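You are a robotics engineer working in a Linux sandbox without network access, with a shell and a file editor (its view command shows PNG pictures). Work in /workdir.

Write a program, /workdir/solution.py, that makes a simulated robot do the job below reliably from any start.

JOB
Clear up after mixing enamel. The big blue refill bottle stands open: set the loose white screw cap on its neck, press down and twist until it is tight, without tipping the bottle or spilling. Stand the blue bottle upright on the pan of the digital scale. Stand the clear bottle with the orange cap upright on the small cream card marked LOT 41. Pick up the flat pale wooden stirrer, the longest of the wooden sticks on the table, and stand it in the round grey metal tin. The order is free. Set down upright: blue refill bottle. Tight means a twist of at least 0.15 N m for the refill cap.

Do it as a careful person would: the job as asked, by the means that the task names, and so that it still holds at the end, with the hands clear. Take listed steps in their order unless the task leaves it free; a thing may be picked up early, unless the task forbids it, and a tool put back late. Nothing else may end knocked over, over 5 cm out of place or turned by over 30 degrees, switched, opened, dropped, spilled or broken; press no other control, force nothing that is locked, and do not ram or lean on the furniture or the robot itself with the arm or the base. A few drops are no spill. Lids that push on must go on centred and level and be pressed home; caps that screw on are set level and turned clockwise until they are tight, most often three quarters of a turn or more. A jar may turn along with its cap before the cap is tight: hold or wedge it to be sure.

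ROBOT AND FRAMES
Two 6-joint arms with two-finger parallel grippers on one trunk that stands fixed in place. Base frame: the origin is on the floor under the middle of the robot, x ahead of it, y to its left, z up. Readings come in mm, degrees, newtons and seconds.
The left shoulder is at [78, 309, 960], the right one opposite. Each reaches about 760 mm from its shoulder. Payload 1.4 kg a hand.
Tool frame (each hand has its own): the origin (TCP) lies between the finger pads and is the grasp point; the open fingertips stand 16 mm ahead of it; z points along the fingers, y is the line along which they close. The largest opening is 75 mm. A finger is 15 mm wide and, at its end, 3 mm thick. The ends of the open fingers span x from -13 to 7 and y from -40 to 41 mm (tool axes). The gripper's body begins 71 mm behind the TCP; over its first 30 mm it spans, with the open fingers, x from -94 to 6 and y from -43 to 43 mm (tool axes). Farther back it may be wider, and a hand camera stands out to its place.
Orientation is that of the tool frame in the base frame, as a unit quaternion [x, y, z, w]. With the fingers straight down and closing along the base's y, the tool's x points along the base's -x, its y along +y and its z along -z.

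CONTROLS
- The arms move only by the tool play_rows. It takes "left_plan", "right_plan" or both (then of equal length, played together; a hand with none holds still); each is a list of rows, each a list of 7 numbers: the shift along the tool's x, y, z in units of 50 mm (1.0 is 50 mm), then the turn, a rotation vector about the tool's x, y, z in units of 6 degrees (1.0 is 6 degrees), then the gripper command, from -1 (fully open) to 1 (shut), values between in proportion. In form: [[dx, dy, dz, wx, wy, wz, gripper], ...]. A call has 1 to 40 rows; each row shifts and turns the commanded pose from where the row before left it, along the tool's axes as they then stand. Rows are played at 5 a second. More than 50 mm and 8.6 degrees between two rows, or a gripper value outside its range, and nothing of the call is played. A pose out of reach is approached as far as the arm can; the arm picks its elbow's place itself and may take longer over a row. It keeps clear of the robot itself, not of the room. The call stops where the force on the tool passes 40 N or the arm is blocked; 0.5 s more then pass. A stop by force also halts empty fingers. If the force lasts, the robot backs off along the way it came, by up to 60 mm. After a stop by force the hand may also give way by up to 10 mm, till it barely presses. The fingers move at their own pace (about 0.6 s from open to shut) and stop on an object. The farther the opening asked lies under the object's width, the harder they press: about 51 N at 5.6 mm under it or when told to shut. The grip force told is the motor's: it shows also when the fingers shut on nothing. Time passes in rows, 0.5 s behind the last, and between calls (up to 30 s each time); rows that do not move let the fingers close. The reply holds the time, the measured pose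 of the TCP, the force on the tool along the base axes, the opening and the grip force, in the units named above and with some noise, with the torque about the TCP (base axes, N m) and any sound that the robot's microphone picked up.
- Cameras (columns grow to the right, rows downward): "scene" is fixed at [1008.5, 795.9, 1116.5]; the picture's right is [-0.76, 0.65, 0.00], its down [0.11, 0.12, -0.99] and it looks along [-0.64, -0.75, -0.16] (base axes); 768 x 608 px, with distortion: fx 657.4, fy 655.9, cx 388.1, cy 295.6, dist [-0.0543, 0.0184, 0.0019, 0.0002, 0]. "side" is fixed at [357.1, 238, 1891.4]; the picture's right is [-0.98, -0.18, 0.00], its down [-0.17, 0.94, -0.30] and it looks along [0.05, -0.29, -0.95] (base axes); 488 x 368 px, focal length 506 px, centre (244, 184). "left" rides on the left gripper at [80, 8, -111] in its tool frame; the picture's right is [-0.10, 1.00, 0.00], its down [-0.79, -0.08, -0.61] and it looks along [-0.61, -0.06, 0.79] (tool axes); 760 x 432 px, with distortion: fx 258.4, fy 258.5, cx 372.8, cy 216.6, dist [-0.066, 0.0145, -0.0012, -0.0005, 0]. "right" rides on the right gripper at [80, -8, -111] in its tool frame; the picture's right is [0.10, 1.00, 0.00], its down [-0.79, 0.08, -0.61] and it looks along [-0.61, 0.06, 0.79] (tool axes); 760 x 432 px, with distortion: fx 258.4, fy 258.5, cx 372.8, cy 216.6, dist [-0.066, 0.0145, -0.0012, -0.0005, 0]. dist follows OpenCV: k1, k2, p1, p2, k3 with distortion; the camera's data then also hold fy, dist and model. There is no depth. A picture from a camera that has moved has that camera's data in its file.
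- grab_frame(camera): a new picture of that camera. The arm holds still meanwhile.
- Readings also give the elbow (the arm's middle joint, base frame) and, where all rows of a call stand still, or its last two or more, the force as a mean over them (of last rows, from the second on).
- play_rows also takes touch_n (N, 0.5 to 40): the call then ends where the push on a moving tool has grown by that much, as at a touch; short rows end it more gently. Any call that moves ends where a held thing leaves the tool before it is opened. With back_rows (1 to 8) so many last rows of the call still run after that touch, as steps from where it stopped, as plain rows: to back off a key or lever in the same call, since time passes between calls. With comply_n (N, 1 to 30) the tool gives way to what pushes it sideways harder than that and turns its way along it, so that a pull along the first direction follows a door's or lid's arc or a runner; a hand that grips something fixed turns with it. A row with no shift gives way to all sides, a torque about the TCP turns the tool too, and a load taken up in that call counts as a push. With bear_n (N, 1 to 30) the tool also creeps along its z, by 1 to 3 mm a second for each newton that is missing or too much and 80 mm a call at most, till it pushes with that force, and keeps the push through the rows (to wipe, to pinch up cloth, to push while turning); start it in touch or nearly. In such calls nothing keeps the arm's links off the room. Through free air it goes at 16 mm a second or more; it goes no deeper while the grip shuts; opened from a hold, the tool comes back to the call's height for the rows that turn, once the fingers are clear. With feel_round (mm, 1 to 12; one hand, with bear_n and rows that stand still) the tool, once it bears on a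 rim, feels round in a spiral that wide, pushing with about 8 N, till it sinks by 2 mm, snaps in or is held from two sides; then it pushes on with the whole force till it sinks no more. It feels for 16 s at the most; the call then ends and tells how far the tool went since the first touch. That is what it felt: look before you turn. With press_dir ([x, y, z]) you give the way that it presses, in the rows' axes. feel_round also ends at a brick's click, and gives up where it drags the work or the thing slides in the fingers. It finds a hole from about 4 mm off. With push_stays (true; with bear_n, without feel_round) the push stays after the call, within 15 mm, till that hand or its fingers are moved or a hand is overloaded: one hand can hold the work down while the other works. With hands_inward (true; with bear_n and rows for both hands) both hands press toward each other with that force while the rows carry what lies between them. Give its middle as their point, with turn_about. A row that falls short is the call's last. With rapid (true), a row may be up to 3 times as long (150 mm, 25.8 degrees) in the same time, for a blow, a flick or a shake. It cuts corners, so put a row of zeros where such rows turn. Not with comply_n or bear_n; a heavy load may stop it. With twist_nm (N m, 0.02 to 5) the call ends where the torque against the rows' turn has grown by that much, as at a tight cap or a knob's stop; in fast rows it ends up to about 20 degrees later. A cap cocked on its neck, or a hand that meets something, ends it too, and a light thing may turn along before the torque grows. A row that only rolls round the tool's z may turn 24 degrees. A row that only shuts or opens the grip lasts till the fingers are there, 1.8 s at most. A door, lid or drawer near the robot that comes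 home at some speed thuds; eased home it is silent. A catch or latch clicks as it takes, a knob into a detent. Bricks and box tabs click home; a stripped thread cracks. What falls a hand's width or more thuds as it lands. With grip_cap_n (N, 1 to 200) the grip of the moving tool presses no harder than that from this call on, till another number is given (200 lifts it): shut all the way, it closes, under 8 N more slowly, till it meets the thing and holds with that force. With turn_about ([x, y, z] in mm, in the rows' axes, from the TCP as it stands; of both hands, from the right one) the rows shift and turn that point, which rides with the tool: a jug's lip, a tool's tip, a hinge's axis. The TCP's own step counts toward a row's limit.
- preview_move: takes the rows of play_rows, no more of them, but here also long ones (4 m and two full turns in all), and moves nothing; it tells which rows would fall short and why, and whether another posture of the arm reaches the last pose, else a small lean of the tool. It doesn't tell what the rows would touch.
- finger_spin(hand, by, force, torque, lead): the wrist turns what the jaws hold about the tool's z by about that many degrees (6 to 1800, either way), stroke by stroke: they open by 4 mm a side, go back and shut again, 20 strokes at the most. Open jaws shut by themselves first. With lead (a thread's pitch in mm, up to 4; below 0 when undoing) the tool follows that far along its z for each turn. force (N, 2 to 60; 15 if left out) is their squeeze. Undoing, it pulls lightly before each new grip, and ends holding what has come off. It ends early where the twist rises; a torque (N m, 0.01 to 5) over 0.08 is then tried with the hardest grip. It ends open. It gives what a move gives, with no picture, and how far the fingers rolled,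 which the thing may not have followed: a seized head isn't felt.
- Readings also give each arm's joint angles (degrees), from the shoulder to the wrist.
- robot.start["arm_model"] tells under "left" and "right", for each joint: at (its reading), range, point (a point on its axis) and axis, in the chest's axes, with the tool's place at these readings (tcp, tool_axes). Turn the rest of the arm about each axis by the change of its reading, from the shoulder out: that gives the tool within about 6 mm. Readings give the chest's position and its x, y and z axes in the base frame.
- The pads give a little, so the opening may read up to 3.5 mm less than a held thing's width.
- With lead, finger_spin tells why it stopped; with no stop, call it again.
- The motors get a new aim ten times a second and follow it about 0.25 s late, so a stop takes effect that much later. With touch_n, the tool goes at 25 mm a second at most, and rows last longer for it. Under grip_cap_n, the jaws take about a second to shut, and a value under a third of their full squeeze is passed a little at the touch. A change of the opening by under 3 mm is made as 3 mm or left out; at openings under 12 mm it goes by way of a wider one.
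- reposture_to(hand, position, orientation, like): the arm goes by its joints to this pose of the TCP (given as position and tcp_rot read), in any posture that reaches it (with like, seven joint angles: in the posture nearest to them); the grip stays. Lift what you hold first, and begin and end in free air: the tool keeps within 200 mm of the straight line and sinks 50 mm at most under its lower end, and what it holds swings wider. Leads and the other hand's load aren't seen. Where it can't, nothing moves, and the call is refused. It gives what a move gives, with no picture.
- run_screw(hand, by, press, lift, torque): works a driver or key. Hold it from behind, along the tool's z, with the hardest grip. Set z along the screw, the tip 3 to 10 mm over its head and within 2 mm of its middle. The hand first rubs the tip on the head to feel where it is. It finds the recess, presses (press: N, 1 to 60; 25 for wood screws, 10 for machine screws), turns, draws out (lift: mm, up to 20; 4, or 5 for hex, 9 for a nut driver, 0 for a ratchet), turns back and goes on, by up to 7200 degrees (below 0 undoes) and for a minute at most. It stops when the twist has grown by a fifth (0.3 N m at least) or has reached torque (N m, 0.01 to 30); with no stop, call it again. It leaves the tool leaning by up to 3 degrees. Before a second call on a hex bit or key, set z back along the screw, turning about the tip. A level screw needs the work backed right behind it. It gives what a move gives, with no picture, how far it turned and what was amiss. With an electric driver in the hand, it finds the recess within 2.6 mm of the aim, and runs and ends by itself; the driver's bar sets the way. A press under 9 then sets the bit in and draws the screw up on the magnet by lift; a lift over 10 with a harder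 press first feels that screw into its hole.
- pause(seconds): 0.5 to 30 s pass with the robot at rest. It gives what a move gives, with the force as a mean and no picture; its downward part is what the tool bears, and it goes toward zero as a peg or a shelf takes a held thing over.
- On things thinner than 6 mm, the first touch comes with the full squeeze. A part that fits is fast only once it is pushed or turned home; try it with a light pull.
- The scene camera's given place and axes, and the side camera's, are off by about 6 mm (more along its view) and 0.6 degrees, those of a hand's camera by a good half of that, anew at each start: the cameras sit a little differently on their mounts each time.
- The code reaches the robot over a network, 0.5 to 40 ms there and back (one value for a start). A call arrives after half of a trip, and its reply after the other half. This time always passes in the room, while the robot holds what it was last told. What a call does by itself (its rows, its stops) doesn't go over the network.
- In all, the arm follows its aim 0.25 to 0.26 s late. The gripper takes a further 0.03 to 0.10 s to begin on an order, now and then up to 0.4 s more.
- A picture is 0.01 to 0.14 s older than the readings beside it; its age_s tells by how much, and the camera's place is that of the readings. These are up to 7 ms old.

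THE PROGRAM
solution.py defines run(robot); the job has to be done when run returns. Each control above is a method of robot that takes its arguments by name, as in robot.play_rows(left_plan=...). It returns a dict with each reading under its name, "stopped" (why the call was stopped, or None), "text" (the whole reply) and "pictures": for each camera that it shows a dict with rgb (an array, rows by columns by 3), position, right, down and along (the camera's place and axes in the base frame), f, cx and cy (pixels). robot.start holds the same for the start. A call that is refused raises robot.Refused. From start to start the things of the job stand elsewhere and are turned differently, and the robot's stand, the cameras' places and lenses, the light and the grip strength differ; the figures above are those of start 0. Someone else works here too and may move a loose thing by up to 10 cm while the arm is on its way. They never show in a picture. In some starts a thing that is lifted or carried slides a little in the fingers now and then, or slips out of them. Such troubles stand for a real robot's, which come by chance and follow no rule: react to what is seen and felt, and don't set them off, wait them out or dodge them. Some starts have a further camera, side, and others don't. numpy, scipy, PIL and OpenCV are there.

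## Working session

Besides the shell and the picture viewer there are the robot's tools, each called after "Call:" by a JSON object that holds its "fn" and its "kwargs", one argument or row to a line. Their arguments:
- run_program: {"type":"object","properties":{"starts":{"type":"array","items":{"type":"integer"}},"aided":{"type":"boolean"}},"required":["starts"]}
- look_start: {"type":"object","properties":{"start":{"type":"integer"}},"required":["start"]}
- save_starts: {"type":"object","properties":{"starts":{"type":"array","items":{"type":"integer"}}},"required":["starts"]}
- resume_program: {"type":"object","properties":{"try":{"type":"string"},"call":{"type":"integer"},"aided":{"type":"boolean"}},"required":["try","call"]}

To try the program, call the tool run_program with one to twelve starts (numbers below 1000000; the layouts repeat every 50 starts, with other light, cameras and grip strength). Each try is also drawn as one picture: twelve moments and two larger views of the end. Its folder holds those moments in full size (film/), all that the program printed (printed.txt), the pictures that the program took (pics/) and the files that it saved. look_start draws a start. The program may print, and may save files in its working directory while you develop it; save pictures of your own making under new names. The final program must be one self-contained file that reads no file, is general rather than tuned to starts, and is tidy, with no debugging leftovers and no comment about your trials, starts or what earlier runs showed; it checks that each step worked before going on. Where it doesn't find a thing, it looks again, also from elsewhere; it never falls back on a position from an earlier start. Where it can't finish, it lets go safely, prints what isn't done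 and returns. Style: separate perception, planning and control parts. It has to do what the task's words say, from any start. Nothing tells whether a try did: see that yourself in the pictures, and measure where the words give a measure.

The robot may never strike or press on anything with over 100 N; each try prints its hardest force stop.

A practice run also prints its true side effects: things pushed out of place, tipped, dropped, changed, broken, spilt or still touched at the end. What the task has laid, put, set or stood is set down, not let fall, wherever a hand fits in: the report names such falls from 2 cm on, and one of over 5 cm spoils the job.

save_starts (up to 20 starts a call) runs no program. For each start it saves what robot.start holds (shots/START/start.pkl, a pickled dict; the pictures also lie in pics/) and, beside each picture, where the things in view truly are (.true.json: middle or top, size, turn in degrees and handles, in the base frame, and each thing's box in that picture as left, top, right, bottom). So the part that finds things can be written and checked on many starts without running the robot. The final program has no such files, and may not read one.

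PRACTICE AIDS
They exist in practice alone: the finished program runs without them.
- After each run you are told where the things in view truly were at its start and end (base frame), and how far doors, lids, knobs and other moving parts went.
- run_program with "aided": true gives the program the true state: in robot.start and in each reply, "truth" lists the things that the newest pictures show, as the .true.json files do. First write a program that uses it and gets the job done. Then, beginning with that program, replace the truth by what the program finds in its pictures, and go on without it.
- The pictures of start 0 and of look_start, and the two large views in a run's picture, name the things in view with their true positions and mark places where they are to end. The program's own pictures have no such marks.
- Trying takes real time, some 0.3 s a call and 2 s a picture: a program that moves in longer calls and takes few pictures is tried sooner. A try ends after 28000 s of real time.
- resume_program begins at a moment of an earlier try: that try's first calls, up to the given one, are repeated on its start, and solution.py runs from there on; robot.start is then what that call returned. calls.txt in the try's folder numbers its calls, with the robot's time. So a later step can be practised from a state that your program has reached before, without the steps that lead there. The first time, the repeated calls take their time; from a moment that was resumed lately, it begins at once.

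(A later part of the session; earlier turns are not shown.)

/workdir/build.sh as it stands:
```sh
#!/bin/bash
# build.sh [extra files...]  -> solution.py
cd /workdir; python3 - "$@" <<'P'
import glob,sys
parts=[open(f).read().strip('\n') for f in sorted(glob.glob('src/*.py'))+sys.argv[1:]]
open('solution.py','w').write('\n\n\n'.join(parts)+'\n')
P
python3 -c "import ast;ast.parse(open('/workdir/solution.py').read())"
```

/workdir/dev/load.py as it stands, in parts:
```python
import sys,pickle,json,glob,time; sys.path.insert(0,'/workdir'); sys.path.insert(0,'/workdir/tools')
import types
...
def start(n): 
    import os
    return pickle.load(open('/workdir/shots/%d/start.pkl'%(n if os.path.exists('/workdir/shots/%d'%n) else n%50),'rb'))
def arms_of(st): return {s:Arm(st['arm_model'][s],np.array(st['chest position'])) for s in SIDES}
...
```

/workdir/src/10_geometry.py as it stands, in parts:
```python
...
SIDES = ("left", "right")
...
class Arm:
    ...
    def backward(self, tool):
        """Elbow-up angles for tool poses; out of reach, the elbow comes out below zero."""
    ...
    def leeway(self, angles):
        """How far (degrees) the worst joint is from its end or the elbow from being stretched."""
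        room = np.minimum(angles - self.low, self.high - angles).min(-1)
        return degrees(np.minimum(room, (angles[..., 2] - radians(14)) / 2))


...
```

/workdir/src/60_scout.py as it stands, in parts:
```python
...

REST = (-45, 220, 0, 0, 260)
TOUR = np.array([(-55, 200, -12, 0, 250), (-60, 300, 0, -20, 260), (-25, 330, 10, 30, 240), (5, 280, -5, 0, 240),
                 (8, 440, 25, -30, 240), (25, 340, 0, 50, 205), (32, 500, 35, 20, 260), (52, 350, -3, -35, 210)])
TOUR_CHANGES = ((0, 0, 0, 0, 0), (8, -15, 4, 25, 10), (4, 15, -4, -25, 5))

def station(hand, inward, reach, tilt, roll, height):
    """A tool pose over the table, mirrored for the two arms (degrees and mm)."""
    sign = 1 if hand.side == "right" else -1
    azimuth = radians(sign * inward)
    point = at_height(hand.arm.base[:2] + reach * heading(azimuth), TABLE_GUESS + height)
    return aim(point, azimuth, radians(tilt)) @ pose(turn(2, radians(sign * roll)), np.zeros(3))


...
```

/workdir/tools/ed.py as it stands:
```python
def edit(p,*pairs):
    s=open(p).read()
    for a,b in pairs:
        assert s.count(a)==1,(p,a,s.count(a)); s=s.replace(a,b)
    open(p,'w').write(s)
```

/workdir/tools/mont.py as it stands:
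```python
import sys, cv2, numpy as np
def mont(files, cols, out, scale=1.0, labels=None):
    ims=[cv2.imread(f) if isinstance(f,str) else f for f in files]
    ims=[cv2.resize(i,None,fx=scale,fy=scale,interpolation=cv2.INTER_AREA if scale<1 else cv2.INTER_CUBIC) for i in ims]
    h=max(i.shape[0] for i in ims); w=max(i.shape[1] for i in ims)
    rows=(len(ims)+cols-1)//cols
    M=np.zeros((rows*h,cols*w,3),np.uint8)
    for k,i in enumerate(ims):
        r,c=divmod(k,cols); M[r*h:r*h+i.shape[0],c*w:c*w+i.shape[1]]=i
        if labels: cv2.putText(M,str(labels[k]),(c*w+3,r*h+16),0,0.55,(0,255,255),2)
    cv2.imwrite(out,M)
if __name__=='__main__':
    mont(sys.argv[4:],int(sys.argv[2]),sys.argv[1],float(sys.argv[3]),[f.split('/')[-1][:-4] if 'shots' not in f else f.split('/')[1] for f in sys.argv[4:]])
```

Call:
{"fn": "run_program", "kwargs": {
  "starts": [6,8,47,20,35,26],
  "aided": true
}}

```text
start 6: the program ran to its end; ended at 7 s after 3 calls; force stops 0; side effects: none; picture: runs/023_start6/film.png
truly, at the start (base frame, mm): blue refill bottle middle [478.0, 317.0, 826.0], turned 16.0 degrees; digital scale pan top [612.0, 80.0, 778.0], turned 90.0 degrees; hardener bottle middle [608.0, -99.0, 814.0], turned -122.0 degrees; lot card middle [413.0, -58.0, 760.0], turned 146.0 degrees; wooden stirrer middle [620.0, -230.0, 762.0], turned 90.0 degrees; stick tin middle [720.0, -123.0, 795.0], turned 29.0 degrees; bottle cap middle [608.0, -99.0, 864.0], turned -122.0 degrees
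truly, at the end (base frame, mm): blue refill bottle middle [478.0, 317.0, 826.0], turned 16.0 degrees; digital scale pan top [612.0, 80.0, 778.0], turned 90.0 degrees; hardener bottle middle [608.0, -99.0, 814.0], turned -122.0 degrees; lot card middle [413.0, -58.0, 760.0], turned 146.0 degrees; wooden stirrer middle [620.0, -230.0, 762.0], turned 90.0 degrees; stick tin middle [720.0, -123.0, 795.0], turned 29.0 degrees
Not done: the whole job, since the left arm fell short by 7.0 mm and 3.0 degrees.

start 8: the program ran to its end; ended at 8 s after 3 calls; force stops 0; side effects: none; picture: runs/023_start8/film.png
truly, at the start (base frame, mm): blue refill bottle middle [601.0, 202.0, 826.0], turned 14.0 degrees; digital scale pan top [562.0, 30.0, 778.0], turned 90.0 degrees; hardener bottle middle [353.0, -152.0, 814.0], turned -58.0 degrees; lot card middle [390.0, -20.0, 760.0], turned 158.0 degrees; wooden stirrer middle [570.0, -280.0, 762.0], turned 90.0 degrees; stick tin middle [705.0, -135.0, 795.0], turned -72.0 degrees; bottle cap middle [353.0, -152.0, 864.0], turned -58.0 degrees; refill cap middle [540.0, 240.0, 768.0], turned 90.0 degrees; digital scale middle [580.0, 30.0, 769.0], turned 90.0 degrees
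truly, at the end (base frame, mm): blue refill bottle middle [601.0, 202.0, 826.0], turned 14.0 degrees; digital scale pan top [562.0, 30.0, 778.0], turned 90.0 degrees; hardener bottle middle [353.0, -152.0, 814.0], turned -58.0 degrees; lot card middle [390.0, -20.0, 760.0], turned 158.0 degrees; wooden stirrer middle [570.0, -280.0, 762.0], turned 90.0 degrees; stick tin middle [705.0, -135.0, 795.0], turned -72.0 degrees; bottle cap middle [353.0, -152.0, 864.0], turned -58.0 degrees; bottle cap middle [615.0, 430.0, 852.0], turned 90.0 degrees
Not done: the whole job, since the left arm fell short by 8.0 mm and 3.0 degrees.

start 47: the program ran to its end; ended at 7 s after 3 calls; force stops 0; side effects: none; picture: runs/023_start47/film.png
truly, at the start (base frame, mm): blue refill bottle middle [438.0, 244.0, 826.0], turned 140.0 degrees; digital scale pan top [662.0, 30.0, 778.0], turned 90.0 degrees; hardener bottle middle [415.0, -102.0, 814.0], turned -114.0 degrees; lot card middle [510.0, -60.0, 760.0], turned -180.0 degrees; wooden stirrer middle [670.0, -280.0, 762.0], turned 90.0 degrees; stick tin middle [741.0, -229.0, 795.0], turned -113.0 degrees; bottle cap middle [415.0, -102.0, 864.0], turned -114.0 degrees
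truly, at the end (base frame, mm): blue refill bottle middle [438.0, 244.0, 826.0], turned 140.0 degrees; digital scale pan top [662.0, 30.0, 778.0], turned 90.0 degrees; hardener bottle middle [415.0, -102.0, 814.0], turned -114.0 degrees; lot card middle [510.0, -60.0, 760.0], turned -180.0 degrees; wooden stirrer middle [670.0, -280.0, 762.0], turned 90.0 degrees; stick tin middle [741.0, -229.0, 795.0], turned -113.0 degrees; bottle cap middle [415.0, -102.0, 864.0], turned -114.0 degrees
Not done: the whole job, since the left arm fell short by 7.0 mm and 2.0 degrees.

start 20: the program ran to its end; ended at 6 s after 3 calls; force stops 0; side effects: none; picture: runs/023_start20/film.png
truly, at the start (base frame, mm): blue refill bottle middle [388.0, -81.0, 826.0], turned -45.0 degrees; digital scale pan top [454.0, -341.0, 778.0], turned 45.0 degrees; hardener bottle middle [228.0, -468.0, 814.0], turned -52.0 degrees; lot card middle [231.0, -243.0, 760.0], turned -54.0 degrees; wooden stirrer middle [240.0, -566.0, 762.0], turned 45.0 degrees; stick tin middle [394.0, -574.0, 795.0], turned -111.0 degrees; bottle cap middle [228.0, -468.0, 864.0], turned -52.0 degrees; digital scale middle [467.0, -354.0, 769.0], turned 45.0 degrees; digital scale tare button middle [566.0, -376.0, 779.0], slid to -0.0 (shut 0.0, open 2.0); cigarette butt middle [271.0, -683.0, 767.0], turned -65.0 degrees; refill cap middle [587.0, -177.0, 768.0], turned 45.0 degrees; lump of char middle [287.0, -705.0, 767.0], turned 45.0 degrees; black ashtray middle [295.0, -724.0, 774.0], turned 44.0 degrees; lump of char middle [301.0, -724.0, 766.0], turned 85.0 degrees
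truly, at the end (base frame, mm): blue refill bottle middle [388.0, -81.0, 826.0], turned -45.0 degrees; digital scale pan top [454.0, -341.0, 778.0], turned 45.0 degrees; hardener bottle middle [228.0, -468.0, 814.0], turned -52.0 degrees; lot card middle [231.0, -243.0, 760.0], turned -54.0 degrees; wooden stirrer middle [240.0, -566.0, 762.0], turned 45.0 degrees; stick tin middle [394.0, -574.0, 795.0], turned -111.0 degrees; bottle cap middle [228.0, -468.0, 864.0], turned -52.0 degrees; cigarette butt middle [271.0, -683.0, 767.0], turned -65.0 degrees; digital scale middle [467.0, -354.0, 769.0], turned 45.0 degrees; lump of char middle [287.0, -705.0, 767.0], turned 45.0 degrees; black ashtray middle [295.0, -724.0, 774.0], turned 44.0 degrees; lump of char middle [301.0, -724.0, 766.0], turned 85.0 degrees; twisted foil scrap middle [290.0, -733.0, 768.0], turned 45.0 degrees; twisted foil scrap middle [278.0, -749.0, 769.0], turned 45.0 degrees; twisted foil scrap middle [296.0, -769.0, 768.0], turned 45.0 degrees; cigarette butt middle [320.0, -765.0, 767.0], turned -9.0 degrees
truly, parts that move: digital scale tare button slides from 0 (shut) to 2 (open) mm: -0 at the start, -0 to -0 on the way, -0 at the end
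Not done: the whole job, since the left arm fell short by 7.0 mm and 2.0 degrees.

start 35: the program ran to its end; ended at 8 s after 3 calls; force stops 0; side effects: none; picture: runs/023_start35/film.png
truly, at the start (base frame, mm): blue refill bottle middle [431.0, 231.0, 826.0], turned 168.0 degrees; digital scale pan top [612.0, -20.0, 778.0], turned 90.0 degrees; hardener bottle middle [605.0, -226.0, 814.0], turned -77.0 degrees; lot card middle [421.0, -103.0, 760.0], turned -9.0 degrees; wooden stirrer middle [620.0, -330.0, 762.0], turned 90.0 degrees; stick tin middle [740.0, -257.0, 795.0], turned 78.0 degrees; bottle cap middle [605.0, -226.0, 864.0], turned -77.0 degrees; refill cap middle [590.0, 190.0, 768.0], turned 90.0 degrees; digital scale middle [630.0, -20.0, 769.0], turned 90.0 degrees
truly, at the end (base frame, mm): blue refill bottle middle [431.0, 231.0, 826.0], turned 168.0 degrees; digital scale pan top [612.0, -20.0, 778.0], turned 90.0 degrees; hardener bottle middle [605.0, -226.0, 814.0], turned -77.0 degrees; lot card middle [421.0, -103.0, 760.0], turned -9.0 degrees; wooden stirrer middle [620.0, -330.0, 762.0], turned 90.0 degrees; stick tin middle [740.0, -257.0, 795.0], turned 78.0 degrees
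Not done: the whole job, since the left arm fell short by 6.0 mm and 2.0 degrees.

start 26: the program ran to its end; ended at 8 s after 3 calls; force stops 0; side effects: none; picture: runs/023_start26/film.png
truly, at the start (base frame, mm): blue refill bottle middle [293.0, 70.0, 826.0], turned 124.0 degrees; digital scale pan top [512.0, -20.0, 778.0], turned 90.0 degrees; hardener bottle middle [360.0, -289.0, 814.0], turned 171.0 degrees; lot card middle [332.0, -102.0, 760.0], turned -158.0 degrees; wooden stirrer middle [520.0, -330.0, 762.0], turned 90.0 degrees; stick tin middle [594.0, -211.0, 795.0], turned 145.0 degrees; bottle cap middle [360.0, -289.0, 864.0], turned 171.0 degrees; refill cap middle [490.0, 190.0, 768.0], turned 90.0 degrees; digital scale middle [530.0, -20.0, 769.0], turned 90.0 degrees; digital scale tare button middle [616.0, 35.0, 779.0], slid to -0.0 (shut 0.0, open 2.0)
truly, at the end (base frame, mm): blue refill bottle middle [293.0, 70.0, 826.0], turned 124.0 degrees; digital scale pan top [512.0, -20.0, 778.0], turned 90.0 degrees; hardener bottle middle [360.0, -289.0, 814.0], turned 171.0 degrees; lot card middle [332.0, -102.0, 760.0], turned -158.0 degrees; wooden stirrer middle [520.0, -330.0, 762.0], turned 90.0 degrees; stick tin middle [594.0, -211.0, 795.0], turned 145.0 degrees; bottle cap middle [360.0, -289.0, 864.0], turned 171.0 degrees; bottle cap middle [565.0, 380.0, 852.0], turned 90.0 degrees; black enamel bottle middle [565.0, 380.0, 808.0], turned 90.0 degrees
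truly, parts that move: digital scale tare button slides from 0 (shut) to 2 (open) mm: -0 at the start, -0 to -0 on the way, -0 at the end
Not done: the whole job, since the left arm fell short by 5.0 mm and 2.0 degrees.
```

```bash
cd /workdir; python3 tools/sl.py 023
```

```text
023_start20 *SHORT (left hand out of reach, approached as far as the arm can: row 3 (row 3: joint 4 at its end (1 is at the* 
  END calls 3 time 6.20 cpu 0.38 MB 100
023_start26 *SHORT (left hand out of reach, approached as far as the arm can: row 3 (row 3: joint 4 at its end (1 is at the* 
  END calls 3 time 8.20 cpu 0.41 MB 100
023_start35 *SHORT (left hand out of reach, approached as far as the arm can: row 3 (row 3: joint 4 at its end (1 is at the* 
  END calls 3 time 8.40 cpu 0.38 MB 100
023_start47 *SHORT (left hand out of reach, approached as far as the arm can: row 3 (row 3: joint 4 at its end (1 is at the* 
  END calls 3 time 7.50 cpu 0.45 MB 100
023_start6 *SHORT (left hand out of reach, approached as far as the arm can: row 3 (row 3: joint 4 at its end (1 is at the* 
  END calls 3 time 7.40 cpu 0.43 MB 102
023_start8 *SHORT (left hand out of reach, approached as far as the arm can: row 3 (row 3: joint 4 at its end (1 is at the* 
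  END calls 3 time 7.70 cpu 0.45 MB 100
```

```bash
cd /workdir; head -3 runs/023_start6/log.txt; cat > dev/t5.py <<'E'
import sys; sys.path.insert(0,'/workdir/dev')
from load import *
st=start(6); A=arms_of(st)
class H: pass
for s in SIDES:
    h=H(); h.side=s; h.arm=A[s]; print(degrees(h.arm.low),degrees(h.arm.high))
    for ch in TOUR_CHANGES:
        print(s,[round(float(h.arm.leeway(h.arm.backward(station(h,*x))))) for x in [REST,*(TOUR+ch)]])
    print([degrees(h.arm.backward(station(h,*x))).round().tolist() for x in [REST,*TOUR]])
E
python3 dev/t5.py
```

```text
SHORT (left hand out of reach, approached as far as the arm can: row 3 (row 3: joint 4 at its end (1 is at the shoulder); short by 7.0 mm and 3.0 degrees))
END calls 3 time 7.40 cpu 0.43 MB 102
[-173.   -88.   -11.8  -74.2  -88.  -118. ] [148.  118.  161.2 101.8  88.  118. ]
left [3, -3, 1, 16, 2, 23, 12, 18, 5]
left [3, -3, 4, 20, 4, 26, 17, 25, 9]
left [3, -8, -5, 8, -5, 18, 2, 6, -2]
[[45.0, -1.0, 83.0, 98.0, 0.0, 0.0], [55.0, 5.0, 83.0, 105.0, -0.0, 0.0], [57.0, 16.0, 63.0, 101.0, -0.0, 17.0], [29.0, 12.0, 72.0, 86.0, 1.0, -26.0], [-5.0, 16.0, 69.0, 100.0, -0.0, 0.0], [-11.0, 23.0, 60.0, 72.0, -1.0, 27.0], [-20.0, 22.0, 68.0, 90.0, 0.0, -45.0], [-30.0, 29.0, 49.0, 67.0, 1.0, -18.0], [-56.0, 29.0, 57.0, 97.0, 0.0, 31.0]]
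[-148.   -88.   -11.7  -74.2  -88.  -118. ] [173.  118.  161.3 101.8  88.  118. ]
right [3, -3, 1, 16, 2, 23, 12, 18, 5]
right [3, -3, 4, 20, 4, 26, 17, 25, 9]
right [3, -8, -5, 8, -5, 18, 2, 6, -2]
[[-45.0, -1.0, 83.0, 98.0, 0.0, 0.0], [-55.0, 5.0, 83.0, 105.0, -0.0, 0.0], [-57.0, 16.0, 63.0, 101.0, 0.0, -17.0], [-29.0, 12.0, 72.0, 86.0, -1.0, 26.0], [5.0, 16.0, 69.0, 100.0, -0.0, 0.0], [11.0, 23.0, 60.0, 72.0, 1.0, -27.0], [20.0, 22.0, 68.0, 90.0, -0.0, 45.0], [30.0, 29.0, 49.0, 67.0, -1.0, 18.0], [56.0, 29.0, 57.0, 97.0, -0.0, -31.0]]
```

```bash
cd /workdir; python3 - <<'E'
import sys; sys.path.insert(0,'/workdir/tools')
from ed import edit
edit('src/60_scout.py',("REST = (-45, 220, 0, 0, 260)","REST = (-45, 220, 3, 0, 260)"),
("(-55, 200, -12, 0, 250), (-60, 300, 0, -20, 260), (-25, 330, 10, 30, 240), (5, 280, -5, 0, 240)","(-55, 200, -7, 0, 250), (-60, 300, 3, -20, 260), (-25, 330, 10, 30, 240), (5, 280, -3, 0, 240)"),
("(52, 350, -3, -35, 210)","(52, 350, -2, -35, 210)"),
("(8, -15, 4, 25, 10), (4, 15, -4, -25, 5)","(8, -15, 3, 25, 10), (4, 20, 6, -25, 5)"))
E
python3 dev/t5.py | grep -E "^(left|right)"; ./build.sh dev/hooks.py
```

```text
left [6, 0, 4, 16, 4, 23, 12, 18, 6]
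left [6, 0, 6, 19, 5, 26, 15, 24, 9]
left [6, 4, 10, 21, 8, 27, 15, 19, 13]
right [6, 0, 4, 16, 4, 23, 12, 18, 6]
right [6, 0, 6, 19, 5, 26, 15, 24, 9]
right [6, 4, 10, 21, 8, 27, 15, 19, 13]
```

Call:
{"fn": "run_program", "kwargs": {
  "starts": [6,8,47,20,35,26],
  "aided": true
}}

```text
start 6: the program ran to its end; ended at 999 s after 783 calls; force stops 0; side effects: none; picture: runs/024_start6/film.png
truly, at the start (base frame, mm): blue refill bottle middle [478.0, 317.0, 826.0], turned 16.0 degrees; digital scale pan top [612.0, 80.0, 778.0], turned 90.0 degrees; hardener bottle middle [608.0, -99.0, 814.0], turned -122.0 degrees; lot card middle [413.0, -58.0, 760.0], turned 146.0 degrees; wooden stirrer middle [620.0, -230.0, 762.0], turned 90.0 degrees; stick tin middle [720.0, -123.0, 795.0], turned 29.0 degrees; bottle cap middle [608.0, -99.0, 864.0], turned -122.0 degrees
truly, at the end (base frame, mm): blue refill bottle middle [610.0, 80.0, 844.0], turned -7.0 degrees; digital scale pan top [612.0, 80.0, 778.0], turned 90.0 degrees; hardener bottle middle [608.0, -99.0, 814.0], turned -122.0 degrees; lot card middle [413.0, -58.0, 760.0], turned 146.0 degrees; wooden stirrer middle [733.0, -112.0, 824.0], turned -49.0 degrees; stick tin middle [720.0, -123.0, 795.0], turned 29.0 degrees
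truly, parts that move: digital scale tare button slides from 0 (shut) to 2 (open) mm: -0 at the start, -0 to -0 on the way, -0 at the end; spray button slides from 0 (shut) to 5 (open) mm: -0 at the start, -0 to -0 on the way, -0 at the end
Setback: the clear bottle does not stay where it was seen.
Setback: the blue bottle is not in its place.
Setback: the clear bottle does not stay where it was seen.
Setback: the blue bottle is not in its place.
Setback: the clear bottle does not stay where it was seen.
Setback: the blue bottle is not in its place.
Setback: the clear bottle does not stay where it was seen.
Not done: taking the clear bottle to the card.

start 8: the program ran to its end; ended at 732 s after 521 calls; force stops 0; side effects: refill blue tipped; spilled 83 ml or g; something was spilt; picture: runs/024_start8/film.png
truly, at the start (base frame, mm): blue refill bottle middle [601.0, 202.0, 826.0], turned 14.0 degrees; digital scale pan top [562.0, 30.0, 778.0], turned 90.0 degrees; hardener bottle middle [353.0, -152.0, 814.0], turned -58.0 degrees; lot card middle [390.0, -20.0, 760.0], turned 158.0 degrees; wooden stirrer middle [570.0, -280.0, 762.0], turned 90.0 degrees; stick tin middle [705.0, -135.0, 795.0], turned -72.0 degrees; bottle cap middle [353.0, -152.0, 864.0], turned -58.0 degrees; refill cap middle [540.0, 240.0, 768.0], turned 90.0 degrees; digital scale middle [580.0, 30.0, 769.0], turned 90.0 degrees
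truly, at the end (base frame, mm): blue refill bottle middle [455.0, 161.0, 788.0], turned -94.0 degrees; digital scale pan top [562.0, 30.0, 778.0], turned 90.0 degrees; hardener bottle middle [389.0, -17.0, 815.0], turned -44.0 degrees; lot card middle [390.0, -20.0, 760.0], turned 158.0 degrees; wooden stirrer middle [705.0, -134.0, 834.0], turned 91.0 degrees; stick tin middle [705.0, -135.0, 795.0], turned -72.0 degrees; bottle cap middle [615.0, 430.0, 852.0], turned 90.0 degrees
truly, parts that move: digital scale tare button slides from 0 (shut) to 2 (open) mm: -0 at the start, -0 to -0 on the way, -0 at the end; spray button slides from 0 (shut) to 5 (open) mm: -0 at the start, -0 to -0 on the way, -0 at the end
Setback: the left arm was stopped: stopped in row 14 (left hand): the held thing left the tool; the commanded pose is now the measured one.
Setback: the stirrer does not come to point into the tin.
Setback: the left arm fell short by 6.0 mm and 4.0 degrees.
Setback: the stirrer does not come to point into the tin.
Setback: the blue bottle was not found.
Setback: the left arm fell short by 4.0 mm and 1.0 degrees.
Not done: capping the blue bottle tightly; taking the blue bottle to the scale.

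start 47: the program ran to its end; ended at 950 s after 671 calls; force stops 0; side effects: none; picture: runs/024_start47/film.png
truly, at the start (base frame, mm): blue refill bottle middle [438.0, 244.0, 826.0], turned 140.0 degrees; digital scale pan top [662.0, 30.0, 778.0], turned 90.0 degrees; hardener bottle middle [415.0, -102.0, 814.0], turned -114.0 degrees; lot card middle [510.0, -60.0, 760.0], turned -180.0 degrees; wooden stirrer middle [670.0, -280.0, 762.0], turned 90.0 degrees; stick tin middle [741.0, -229.0, 795.0], turned -113.0 degrees; bottle cap middle [415.0, -102.0, 864.0], turned -114.0 degrees
truly, at the end (base frame, mm): blue refill bottle middle [660.0, 32.0, 844.0], turned 118.0 degrees; digital scale pan top [662.0, 30.0, 778.0], turned 90.0 degrees; hardener bottle middle [512.0, -61.0, 815.0], turned -115.0 degrees; lot card middle [510.0, -60.0, 760.0], turned -180.0 degrees; wooden stirrer middle [739.0, -227.0, 834.0], turned -105.0 degrees; stick tin middle [741.0, -229.0, 795.0], turned -113.0 degrees
truly, parts that move: digital scale tare button slides from 0 (shut) to 2 (open) mm: -0 at the start, -0 to -0 on the way, -0 at the end; spray button slides from 0 (shut) to 5 (open) mm: -0 at the start, -0 to -0 on the way, -0 at the end
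Setback: the blue bottle does not stay where it was seen.
Setback: the blue bottle does not stay where it was seen.
Setback: the blue bottle does not stay where it was seen.
Setback: the blue bottle is not in its place.
Not done: taking the blue bottle to the scale.

start 20: the program ran to its end; ended at 583 s after 435 calls; force stops 1, the hardest at 43 N; side effects: none; picture: runs/024_start20/film.png
truly, at the start (base frame, mm): blue refill bottle middle [388.0, -81.0, 826.0], turned -45.0 degrees; digital scale pan top [454.0, -341.0, 778.0], turned 45.0 degrees; hardener bottle middle [228.0, -468.0, 814.0], turned -52.0 degrees; lot card middle [231.0, -243.0, 760.0], turned -54.0 degrees; wooden stirrer middle [240.0, -566.0, 762.0], turned 45.0 degrees; stick tin middle [394.0, -574.0, 795.0], turned -111.0 degrees; bottle cap middle [228.0, -468.0, 864.0], turned -52.0 degrees; digital scale middle [467.0, -354.0, 769.0], turned 45.0 degrees; digital scale tare button middle [566.0, -376.0, 779.0], slid to -0.0 (shut 0.0, open 2.0); cigarette butt middle [271.0, -683.0, 767.0], turned -65.0 degrees; refill cap middle [587.0, -177.0, 768.0], turned 45.0 degrees; lump of char middle [287.0, -705.0, 767.0], turned 45.0 degrees; black ashtray middle [295.0, -724.0, 774.0], turned 44.0 degrees; lump of char middle [301.0, -724.0, 766.0], turned 85.0 degrees
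truly, at the end (base frame, mm): blue refill bottle middle [455.0, -342.0, 844.0], turned -86.0 degrees; digital scale pan top [454.0, -341.0, 778.0], turned 45.0 degrees; hardener bottle middle [213.0, -247.0, 815.0], turned 19.0 degrees; lot card middle [231.0, -243.0, 760.0], turned -54.0 degrees; wooden stirrer middle [388.0, -589.0, 825.0], turned 159.0 degrees; stick tin middle [394.0, -574.0, 795.0], turned -111.0 degrees; bottle cap middle [213.0, -247.0, 865.0], turned 19.0 degrees; refill cap middle [455.0, -342.0, 906.0], turned 110.0 degrees; cigarette butt middle [271.0, -683.0, 767.0], turned -65.0 degrees; lump of char middle [287.0, -705.0, 767.0], turned 45.0 degrees; digital scale middle [467.0, -354.0, 769.0], turned 45.0 degrees; black ashtray middle [295.0, -724.0, 774.0], turned 44.0 degrees; lump of char middle [301.0, -724.0, 766.0], turned 85.0 degrees; twisted foil scrap middle [290.0, -733.0, 768.0], turned 45.0 degrees; twisted foil scrap middle [278.0, -749.0, 769.0], turned 45.0 degrees; twisted foil scrap middle [296.0, -769.0, 768.0], turned 45.0 degrees
truly, parts that move: digital scale tare button slides from 0 (shut) to 2 (open) mm: -0 at the start, -0 to -0 on the way, -0 at the end; spray button slides from 0 (shut) to 5 (open) mm: -0 at the start, -0 to -0 on the way, -0 at the end
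Setback: the clear bottle is not in its place.
Setback: the right arm fell short by 4.0 mm and 0.0 degrees.
Setback: the right arm fell short by 6.0 mm and 1.0 degrees.
Setback: the right arm fell short by 11.0 mm and 1.0 degrees.
Not done: taking the clear bottle to the card.

start 35: the program ran to its end; ended at 744 s after 596 calls; force stops 0; side effects: none; picture: runs/024_start35/film.png
truly, at the start (base frame, mm): blue refill bottle middle [431.0, 231.0, 826.0], turned 168.0 degrees; digital scale pan top [612.0, -20.0, 778.0], turned 90.0 degrees; hardener bottle middle [605.0, -226.0, 814.0], turned -77.0 degrees; lot card middle [421.0, -103.0, 760.0], turned -9.0 degrees; wooden stirrer middle [620.0, -330.0, 762.0], turned 90.0 degrees; stick tin middle [740.0, -257.0, 795.0], turned 78.0 degrees; bottle cap middle [605.0, -226.0, 864.0], turned -77.0 degrees; refill cap middle [590.0, 190.0, 768.0], turned 90.0 degrees; digital scale middle [630.0, -20.0, 769.0], turned 90.0 degrees
truly, at the end (base frame, mm): blue refill bottle middle [431.0, 231.0, 826.0], turned 168.0 degrees; digital scale pan top [612.0, -20.0, 778.0], turned 90.0 degrees; hardener bottle middle [419.0, -105.0, 815.0], turned -55.0 degrees; lot card middle [421.0, -103.0, 760.0], turned -9.0 degrees; wooden stirrer middle [725.0, -252.0, 825.0], turned -109.0 degrees; stick tin middle [740.0, -257.0, 795.0], turned 78.0 degrees; bottle cap middle [419.0, -105.0, 865.0], turned -55.0 degrees
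truly, parts that move: digital scale tare button slides from 0 (shut) to 2 (open) mm: -0 at the start, -0 to -0 on the way, -0 at the end; spray button slides from 0 (shut) to 5 (open) mm: -0 at the start, -0 to -0 on the way, -0 at the end
Setback: the blue bottle does not stay where it was seen.
Setback: the clear bottle is not in its place.
Setback: the blue bottle does not stay where it was seen.
Setback: the clear bottle is not in its place.
Setback: the blue bottle does not stay where it was seen.
Setback: the clear bottle is not in its place.
Setback: the blue bottle does not stay where it was seen.
Setback: the clear bottle is not in its place.
Not done: capping the blue bottle tightly; taking the blue bottle to the scale; taking the clear bottle to the card.

start 26: the program ran to its end; ended at 504 s after 374 calls; force stops 0; side effects: none; picture: runs/024_start26/film.png
truly, at the start (base frame, mm): blue refill bottle middle [293.0, 70.0, 826.0], turned 124.0 degrees; digital scale pan top [512.0, -20.0, 778.0], turned 90.0 degrees; hardener bottle middle [360.0, -289.0, 814.0], turned 171.0 degrees; lot card middle [332.0, -102.0, 760.0], turned -158.0 degrees; wooden stirrer middle [520.0, -330.0, 762.0], turned 90.0 degrees; stick tin middle [594.0, -211.0, 795.0], turned 145.0 degrees; bottle cap middle [360.0, -289.0, 864.0], turned 171.0 degrees; refill cap middle [490.0, 190.0, 768.0], turned 90.0 degrees; digital scale middle [530.0, -20.0, 769.0], turned 90.0 degrees; digital scale tare button middle [616.0, 35.0, 779.0], slid to -0.0 (shut 0.0, open 2.0)
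truly, at the end (base frame, mm): blue refill bottle middle [510.0, -20.0, 844.0], turned 134.0 degrees; digital scale pan top [512.0, -20.0, 778.0], turned 90.0 degrees; hardener bottle middle [331.0, -100.0, 815.0], turned -155.0 degrees; lot card middle [332.0, -102.0, 760.0], turned -158.0 degrees; wooden stirrer middle [591.0, -227.0, 824.0], turned 171.0 degrees; stick tin middle [594.0, -211.0, 795.0], turned 145.0 degrees; bottle cap middle [565.0, 380.0, 852.0], turned 90.0 degrees; bottle cap middle [331.0, -100.0, 865.0], turned -155.0 degrees; black enamel bottle middle [565.0, 380.0, 808.0], turned 90.0 degrees; bottle cap middle [625.0, 435.0, 852.0], turned 90.0 degrees
truly, parts that move: digital scale tare button slides from 0 (shut) to 2 (open) mm: -0 at the start, -0 to -0 on the way, -0 at the end; spray button slides from 0 (shut) to 5 (open) mm: -0 at the start, -0 to -0 on the way, -0 at the end
The job is done.
```

```bash
cd /workdir; python3 tools/sl.py 024
```

```text
024_start20 
  close_bottle nofind:white seat_cap cf0.49/1.0 held3.1/0@0.30 low9 held0.0/0@0.32 low-1 tighten_cap cf0.23/0.9 stroke(n18 0.05) stroke(n15 0.10 0.10 0.20 0.32 0.43) capz119.9 t1 
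  put_away clear cf0.41/0.8 held3.8/0@0.27 low-1 
  put_away stirrer sc8.3 cf0.50/0.8 low-0 held7.7/0@0.00 in_tin  0.44 (0.88 0.00)  
  put_away blue cf0.25/0.8 held2.8/0@0.32 low3 review clear **! review the clear bottle is not in its place** recover review stirrer in_tin  0.69 (0.69)  review blue 
  put_away clear *SHORT (right hand out of reach, approached as far as the arm can: row 6 (row 6: the arm would meet the robot's* **! close_in the right arm fell short by 4.0 mm and 0.0 degrees** recover review stirrer in_tin  0.73 (0.73)  review blue 
  put_away clear cf0.23/0.8 held4.2/0@0.23 *SHORT (right hand out of reach, approached as far as the arm can: row 1 (row 1: the arm would meet the robot's* **! move_to the right arm fell short by 6.0 mm and 1.0 degrees** recover put_back *STOP stopped in row 1 (right hand): the force on the tool passed its limit at 43 N (the readings are from afte* **! lower the right arm was stopped: stopped in row 1 (right hand): the force on the tool passed its limit at 43 N (the readings are from after the stop** review stirrer in_tin  0.68 (0.68)  review blue 
  put_away clear *SHORT (right hand out of reach, approached as far as the arm can: row 4 (row 4: the arm would meet the robot's* **! move_to the right arm fell short by 11.0 mm and 1.0 degrees** recover review stirrer in_tin  0.67 (0.67)  review blue recover 
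  END calls 435 time 582.70 cpu 50.90 MB 458
024_start26 
  close_bottle nofind:white stand blue bottle f # cf0.34/0.7 held1.3/0@0.35 low-1 seat_cap cf0.51/1.0 held0.7/0@0.30 low-2 tighten_cap cf0.26/1.0 stroke(n18 0.06) stroke(n16 0.14 0.23 0.27 0.29 0.46) capz120.1 t1 
  put_away clear cf0.33/0.8 held4.5/3@0.24 low-0 
  put_away stirrer sc0.9 cf0.44/1.0 low1 held0.8/0@0.37 in_tin  0.69 (1.38 0.00)  
  put_away blue cf0.27/0.7 held0.8/0@0.33 low-1 review clear review stirrer in_tin  0.59 (0.59)  review blue recover 
  END calls 374 time 503.70 cpu 42.56 MB 456
024_start35 
  close_bottle nofind:white stand blue bottle f # nofind:blue nofind:blue MOVED nofind:blue nofind:blue MOVED nofind:blue nofind:blue MOVED nofind:blue nofind:blue MOVED **! pick the blue bottle does not stay where it was seen** recover 
  put_away clear nofind:clear nofind:clear MOVED cf0.34/0.8 held4.9/4@0.32 low-1 
  put_away stirrer sc5.9 cf0.48/1.0 low-1 lay low-0 cf0.49/0.8 low-1 *look right v50 NOT LOCATED TRUE [738.0, -259.0, 923.0] tilt 180 yaw -121.0* held1.0/0@0.42 nofind:tin nofind:tin nofind:tin *look right v56 NOT LOCATED* in_tin  0.41 (0.82 0.00)  review clear **! review the clear bottle is not in its place** recover review stirrer in_tin  0.47 (0.47)  
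  close_bottle nofind:white stand blue bottle f # nofind:blue nofind:blue MOVED nofind:blue nofind:blue MOVED nofind:blue nofind:blue MOVED nofind:blue nofind:blue MOVED **! pick the blue bottle does not stay where it was seen** recover 
  put_away clear cf0.26/0.8 held7.4/0@0.28 low-3 review stirrer in_tin  0.38 (0.38)  review clear **! review the clear bottle is not in its place** recover 
  close_bottle nofind:white stand blue bottle f # nofind:blue nofind:blue MOVED nofind:blue nofind:blue MOVED nofind:blue nofind:blue MOVED nofind:blue nofind:blue MOVED **! pick the blue bottle does not stay where it was seen** recover 
  put_away clear cf0.26/0.8 held6.0/0@0.26 low-1 review stirrer in_tin  0.42 (0.42)  review clear **! review the clear bottle is not in its place** recover 
  close_bottle nofind:white stand blue bottle f # nofind:blue nofind:blue MOVED nofind:blue nofind:blue MOVED nofind:blue nofind:blue MOVED nofind:blue nofind:blue MOVED **! pick the blue bottle does not stay where it was seen** recover 
  put_away clear cf0.26/0.8 held4.4/0@0.25 low-1 review stirrer in_tin  0.39 (0.39)  review clear **! review the clear bottle is not in its place** recover recover 
  END calls 596 time 743.50 cpu 67.78 MB 412
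024_start47 
  close_bottle nofind:white stand blue bottle f # cf0.40/0.7 held0.5/0@0.39 low-2 seat_cap nofind:white nofind:white nofind:white MOVED nofind:white nofind:white nofind:white MOVED nofind:white nofind:white nofind:white MOVED cf0.47/1.0 held1.6/0@0.28 low-1 tighten_cap nofind:blue nofind:blue MOVED nofind:blue nofind:blue MOVED nofind:blue nofind:blue MOVED **! hold_bottle the blue bottle does not stay where it was seen** recover 
  put_away stirrer sc8.4 cf0.46/1.0 low-1 lay low-0 cf0.46/0.9 low-2 *look right v61 NOT LOCATED TRUE [740.0, -229.0, 923.0] tilt 179 yaw -105.0* held6.8/0@0.28 *look right v65 NOT LOCATED TRUE [739.0, -229.0, 928.0] tilt 180 yaw -105.0* held4.8/0@0.30 *look right v69 NOT LOCATED TRUE [739.0, -228.0, 926.0] tilt 180 yaw -105.0* held0.6/0@0.29 *look right v72 NOT LOCATED* in_tin  0.52 (1.05 0.75)  
  put_away clear cf0.31/0.8 held5.3/0@0.27 low-1 review stirrer in_tin  0.86 (0.86)  review clear 
  close_bottle tighten_cap nofind:blue nofind:blue MOVED nofind:blue nofind:blue MOVED nofind:blue nofind:blue MOVED **! hold_bottle the blue bottle does not stay where it was seen** recover review stirrer in_tin  0.86 (0.86)  review clear 
  close_bottle tighten_cap nofind:blue nofind:blue MOVED nofind:blue nofind:blue MOVED nofind:blue nofind:blue MOVED **! hold_bottle the blue bottle does not stay where it was seen** recover review stirrer in_tin  0.80 (0.80)  review clear 
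  close_bottle tighten_cap nofind:blue nofind:blue MOVED cf0.25/1.0 stroke(n18 0.05) stroke(n17 0.18 0.32 0.35 0.37 0.76) capz121.2 t1 
  put_away blue cf0.28/0.8 held0.7/0@0.31 low18 review stirrer in_tin  0.79 (0.79)  review clear review blue **! review the blue bottle is not in its place** recover recover 
  END calls 671 time 950.20 cpu 64.71 MB 481
024_start6 
  close_bottle nofind:white stand blue bottle f # cf0.37/0.7 held0.9/0@0.38 low-0 seat_cap cf0.50/1.0 held0.6/0@0.26 low-1 tighten_cap cf0.24/0.9 stroke(n18 0.05) stroke(n15 0.06 0.09 0.17 0.25 0.44) capz119.5 t1 
  put_away blue cf0.37/0.7 held0.3/0@0.35 low-0 
  put_away clear nofind:clear nofind:clear MOVED nofind:clear nofind:clear MOVED nofind:clear nofind:clear MOVED nofind:clear nofind:clear MOVED **! pick the clear bottle does not stay where it was seen** recover 
  put_away stirrer sc6.3 cf0.47/1.0 low-0 lay low-1 cf0.39/0.7 low1 *look right v72 NOT LOCATED TRUE [719.0, -124.0, 920.0] tilt 179 yaw -30.0* held6.5/0@0.42 *look right v76 NOT LOCATED TRUE [718.0, -126.0, 925.0] tilt 180 yaw -45.0* held2.3/0@0.38 *look right v79 NOT LOCATED* *look left v80 NOT LOCATED* in_tin  1.07 (1.10 1.06)  review blue **! review the blue bottle is not in its place** recover review stirrer in_tin  0.69 (0.69)  
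  put_away blue cf0.31/0.6 held0.5/0@0.39 low-0 
  put_away clear nofind:clear nofind:clear MOVED nofind:clear nofind:clear MOVED nofind:clear nofind:clear MOVED nofind:clear nofind:clear MOVED **! pick the clear bottle does not stay where it was seen** recover review stirrer in_tin  0.68 (0.68)  review blue **! review the blue bottle is not in its place** recover 
  put_away blue cf0.26/0.8 held1.5/0@0.38 low-2 
  put_away clear nofind:clear nofind:clear MOVED nofind:clear nofind:clear MOVED nofind:clear nofind:clear MOVED nofind:clear nofind:clear MOVED **! pick the clear bottle does not stay where it was seen** recover review stirrer in_tin  0.66 (0.66)  review blue **! review the blue bottle is not in its place** recover 
  put_away blue cf0.30/0.6 held0.7/0@0.37 low7 
  put_away clear nofind:clear nofind:clear MOVED nofind:clear nofind:clear MOVED nofind:clear nofind:clear MOVED nofind:clear nofind:clear MOVED **! pick the clear bottle does not stay where it was seen** recover review stirrer in_tin  0.69 (0.69)  review blue recover 
  END calls 783 time 999.20 cpu 66.53 MB 411
024_start8 
  close_bottle nofind:white stand blue bottle f # cf0.41/0.7 *STOP stopped in row 14 (left hand): the held thing left the tool; the commanded pose is now the measured one t* **! carry the left arm was stopped: stopped in row 14 (left hand): the held thing left the tool; the commanded pose is now the measured one** recover 
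  put_away stirrer sc5.1 cf0.34/1.0 low-1 held8.5/0@0.48 held10.6/0@0.35 held11.7/0@0.33 held9.3/0@0.41 **! stirrer_to_tin the stirrer does not come to point into the tin** recover put_back lay low8 
  put_away clear cf0.32/0.8 held3.8/0@0.33 low-1 review clear 
  close_bottle nofind:blue nofind:blue nofind:blue nofind:blue nofind:blue nofind:blue nofind:blue nofind:blue *SHORT (left hand out of reach, approached as far as the arm can: row 6 (row 6: joint 4 at its end (1 is at the* **! inspect the left arm fell short by 6.0 mm and 4.0 degrees** recover 
  put_away stirrer sc5.0 cf0.34/1.0 low-2 held9.5/0@0.44 held8.5/0@0.37 held9.0/0@0.33 held9.5/0@0.40 **! stirrer_to_tin the stirrer does not come to point into the tin** recover put_back lay low8 review clear 
  close_bottle nofind:blue nofind:blue nofind:blue nofind:blue nofind:blue nofind:blue nofind:blue nofind:blue nofind:blue nofind:blue **! inspect the blue bottle was not found** recover 
  put_away stirrer sc5.0 cf0.54/0.7 low0 lay low-1 cf0.55/0.8 low1 *look right v110 NOT LOCATED TRUE [706.0, -137.0, 925.0] tilt 0 yaw 90.0* held1.0/0@0.38 *look right v113 NOT LOCATED* in_tin  0.46 (0.83 0.91)  review clear review stirrer in_tin  0.90 (0.90)  
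  close_bottle nofind:blue nofind:blue nofind:blue nofind:blue nofind:blue nofind:blue nofind:blue nofind:blue *SHORT (left hand out of reach, approached as far as the arm can: row 4 (row 4: joint 4 at its end (1 is at the* **! inspect the left arm fell short by 4.0 mm and 1.0 degrees** recover review clear review stirrer in_tin  0.94 (0.94)  recover 
  END calls 521 time 732.20 cpu 66.27 MB 532
```

```bash
cd /workdir; awk '/> stand blue/{f=1} /> put_away stirrer/{exit} f' runs/024_start8/log.txt | cut -c1-330; sed -n 66,84p runs/024_start8/calls.txt; ls runs/024_start8/film
```

```text
 > stand blue bottle f #57 t100 c22
  > pick blue bottle f #57 t100 c22
   > withdraw right #57 t100 c22
   < open_to 75 = None <469.2 226.5 1006.6|35.2 -6.1 y170> F[-3, 1, -1] M[-0.01, 0.07, 0.0] w74.9/0
   > close_in left blue bottle <600.0 201.6 839.6|29.5 -5.1 y170> <548.3 211.0 930.6|29.5 -5.1 y170> #58 t102 c22
    < move_to <548.3 211.0 930.6|29.5 -5.1 y170> 4.00 = None <548.8 210.9 928.1|29.4 -5.2 y170> F[2, -1, 2] M[-0.02, 0.07, 0.03] w74.9/0
    look left v19 
    find blue bottle (v19) <600.1 202.1 759.6|0.0 0.0 y0> clar (0.45 0.06 0.11) contr (0.55 0.37 0.32) TRUE [601.0, 202.0, 826.0] tilt 0 yaw 14.0
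    < move_to <579.5 205.8 876.0|29.5 -5.1 y170> 2.00 = None <580.1 205.6 874.9|29.5 -5.1 y170> F[-7, 1, 0] M[-0.03, -0.02, 0.03] w74.9/0
    look left v20 
    find blue bottle (v20) <600.3 202.0 759.6|0.0 0.0 y0> clar (0.41 0.09 0.06) contr (0.50 0.46 0.37) TRUE [601.0, 202.0, 826.0] tilt 0 yaw 14.0
    < move_to <600.3 202.0 839.6|29.5 -5.1 y170> 1.00 = None <601.3 202.0 838.5|29.6 -5.1 y170> F[3, -1, 0] M[0.01, 0.03, -0.03] w74.9/0
    look left v21 
    fit blue bottle (v21) <600.3 202.0 759.6|0.0 0.0 y0> -> <599.6 202.3 759.6|0.0 0.0 y0> 0.41 0.68 TRUE [601.0, 202.0, 826.0] tilt 0 yaw 14.0
   < close_in = True 
   < shut 28 55 = None <600.3 200.4 838.0|29.4 -5.3 y169> F[-3, 0, 0] M[-0.03, -0.13, -0.02] w55.4/25
   slide <589.4 203.0 846.0|26.1 -4.7 y170> F[-4, 1, -5] M[0.01, -0.05, -0.01] w55.4/25 
  < pick = (left <600.0 201.6 839.6|29.5 -5.1 y170> [404.  158.  759.6] 1.39) 
  > carry left [404.  158.  759.6] #75 t117 c23
   slide <589.3 202.7 844.0|28.9 -5.2 y169> F[5, -1, -4] M[0.05, -0.01, -0.02] w55.4/24 
   STOP stopped in row 14 (left hand): the held thing left the tool; the commanded pose is now the measured one time: 122.9
left_position: [423.1, 156.2, 865.6]
left_tcp_rot: [0.188, 0.942, -0.049, 0.272]
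left_wrist_force: [0.3, 0.7, 0.8]
left_ft_torque: [-0.01, 0.02, 0.0]
left_gripper_width: 0.2
left_grip_force: 0.0
left_joint angles: [21.7, 13.3, 0.0, 120.0, 14.6, 90.1, -0.8]
left_elbow: [135.0, 270.1, 1216
  ! carry the left arm was stopped: stopped in row 14 (left hand): the held thing left the tool; the commanded pose is now the measured one
 ! stand the left arm was stopped: stopped in row 14 (left hand): the held thing left the tool; the commanded pose is now the measured one
! close_bottle the left arm was stopped: stopped in row 14 (left hand): the held thing left the tool; the commanded pose is now the measured one
> recover #77 t123 c23
 slide <216.2 -451.1 1020.7|-0.8 -1.7 y139> F[0, 0, -1] M[-0.01, -0.01, -0.01] w74.9/0 | <420.6 156.7 866.4|30.2 -11.2 y158> F[0, 0, -1] M[0.0, -0.02, 0.0] w0.2/0
 > withdraw right #78 t124 c23
 < open_to 45.20 = None <420.7 156.9 866.4|30.3 -11.1 y158> F[-1, 0, 0] M[0.0, -0.03, -0.03] w45.1/0
 slide <418.5 157.1 932.3|29.4 -10.8 y158> F[0, 0, -2] M[-0.03, -0.04, -0.02] w45.1/0 
 > withdraw left #80 t126 c23
 < stick_move = (right <506.8 -280.3 776.4|40.0 -0.1 y180> None 5.12) 
 < stick_move = (right <506.8 -280.3 776.4|40.0 -0.1 y180> None 5.12) 
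< order (stirrer clear bottle) = (stirrer clear bottle) 
66 109.5 s play_rows
67 110.2 s play_rows
68 110.9 s play_rows
69 111.7 s play_rows
70 112.4 s play_rows
71 113.1 s play_rows
72 113.2 s grab_frame
73 114.8 s play_rows
74 115.8 s play_rows
75 117.1 s play_rows
76 118.5 s play_rows
77 122.9 s play_rows
78 123.7 s play_rows
79 124.6 s play_rows
80 126.5 s play_rows
81 130.5 s play_rows
82 136.3 s play_rows
83 137.3 s play_rows
84 137.3 s grab_frame
00_0s.png
01_41s.png
02_75s.png
03_119s.png
04_178s.png
05_216s.png
06_286s.png
07_385s.png
08_494s.png
09_578s.png
10_670s.png
11_732s.png
```

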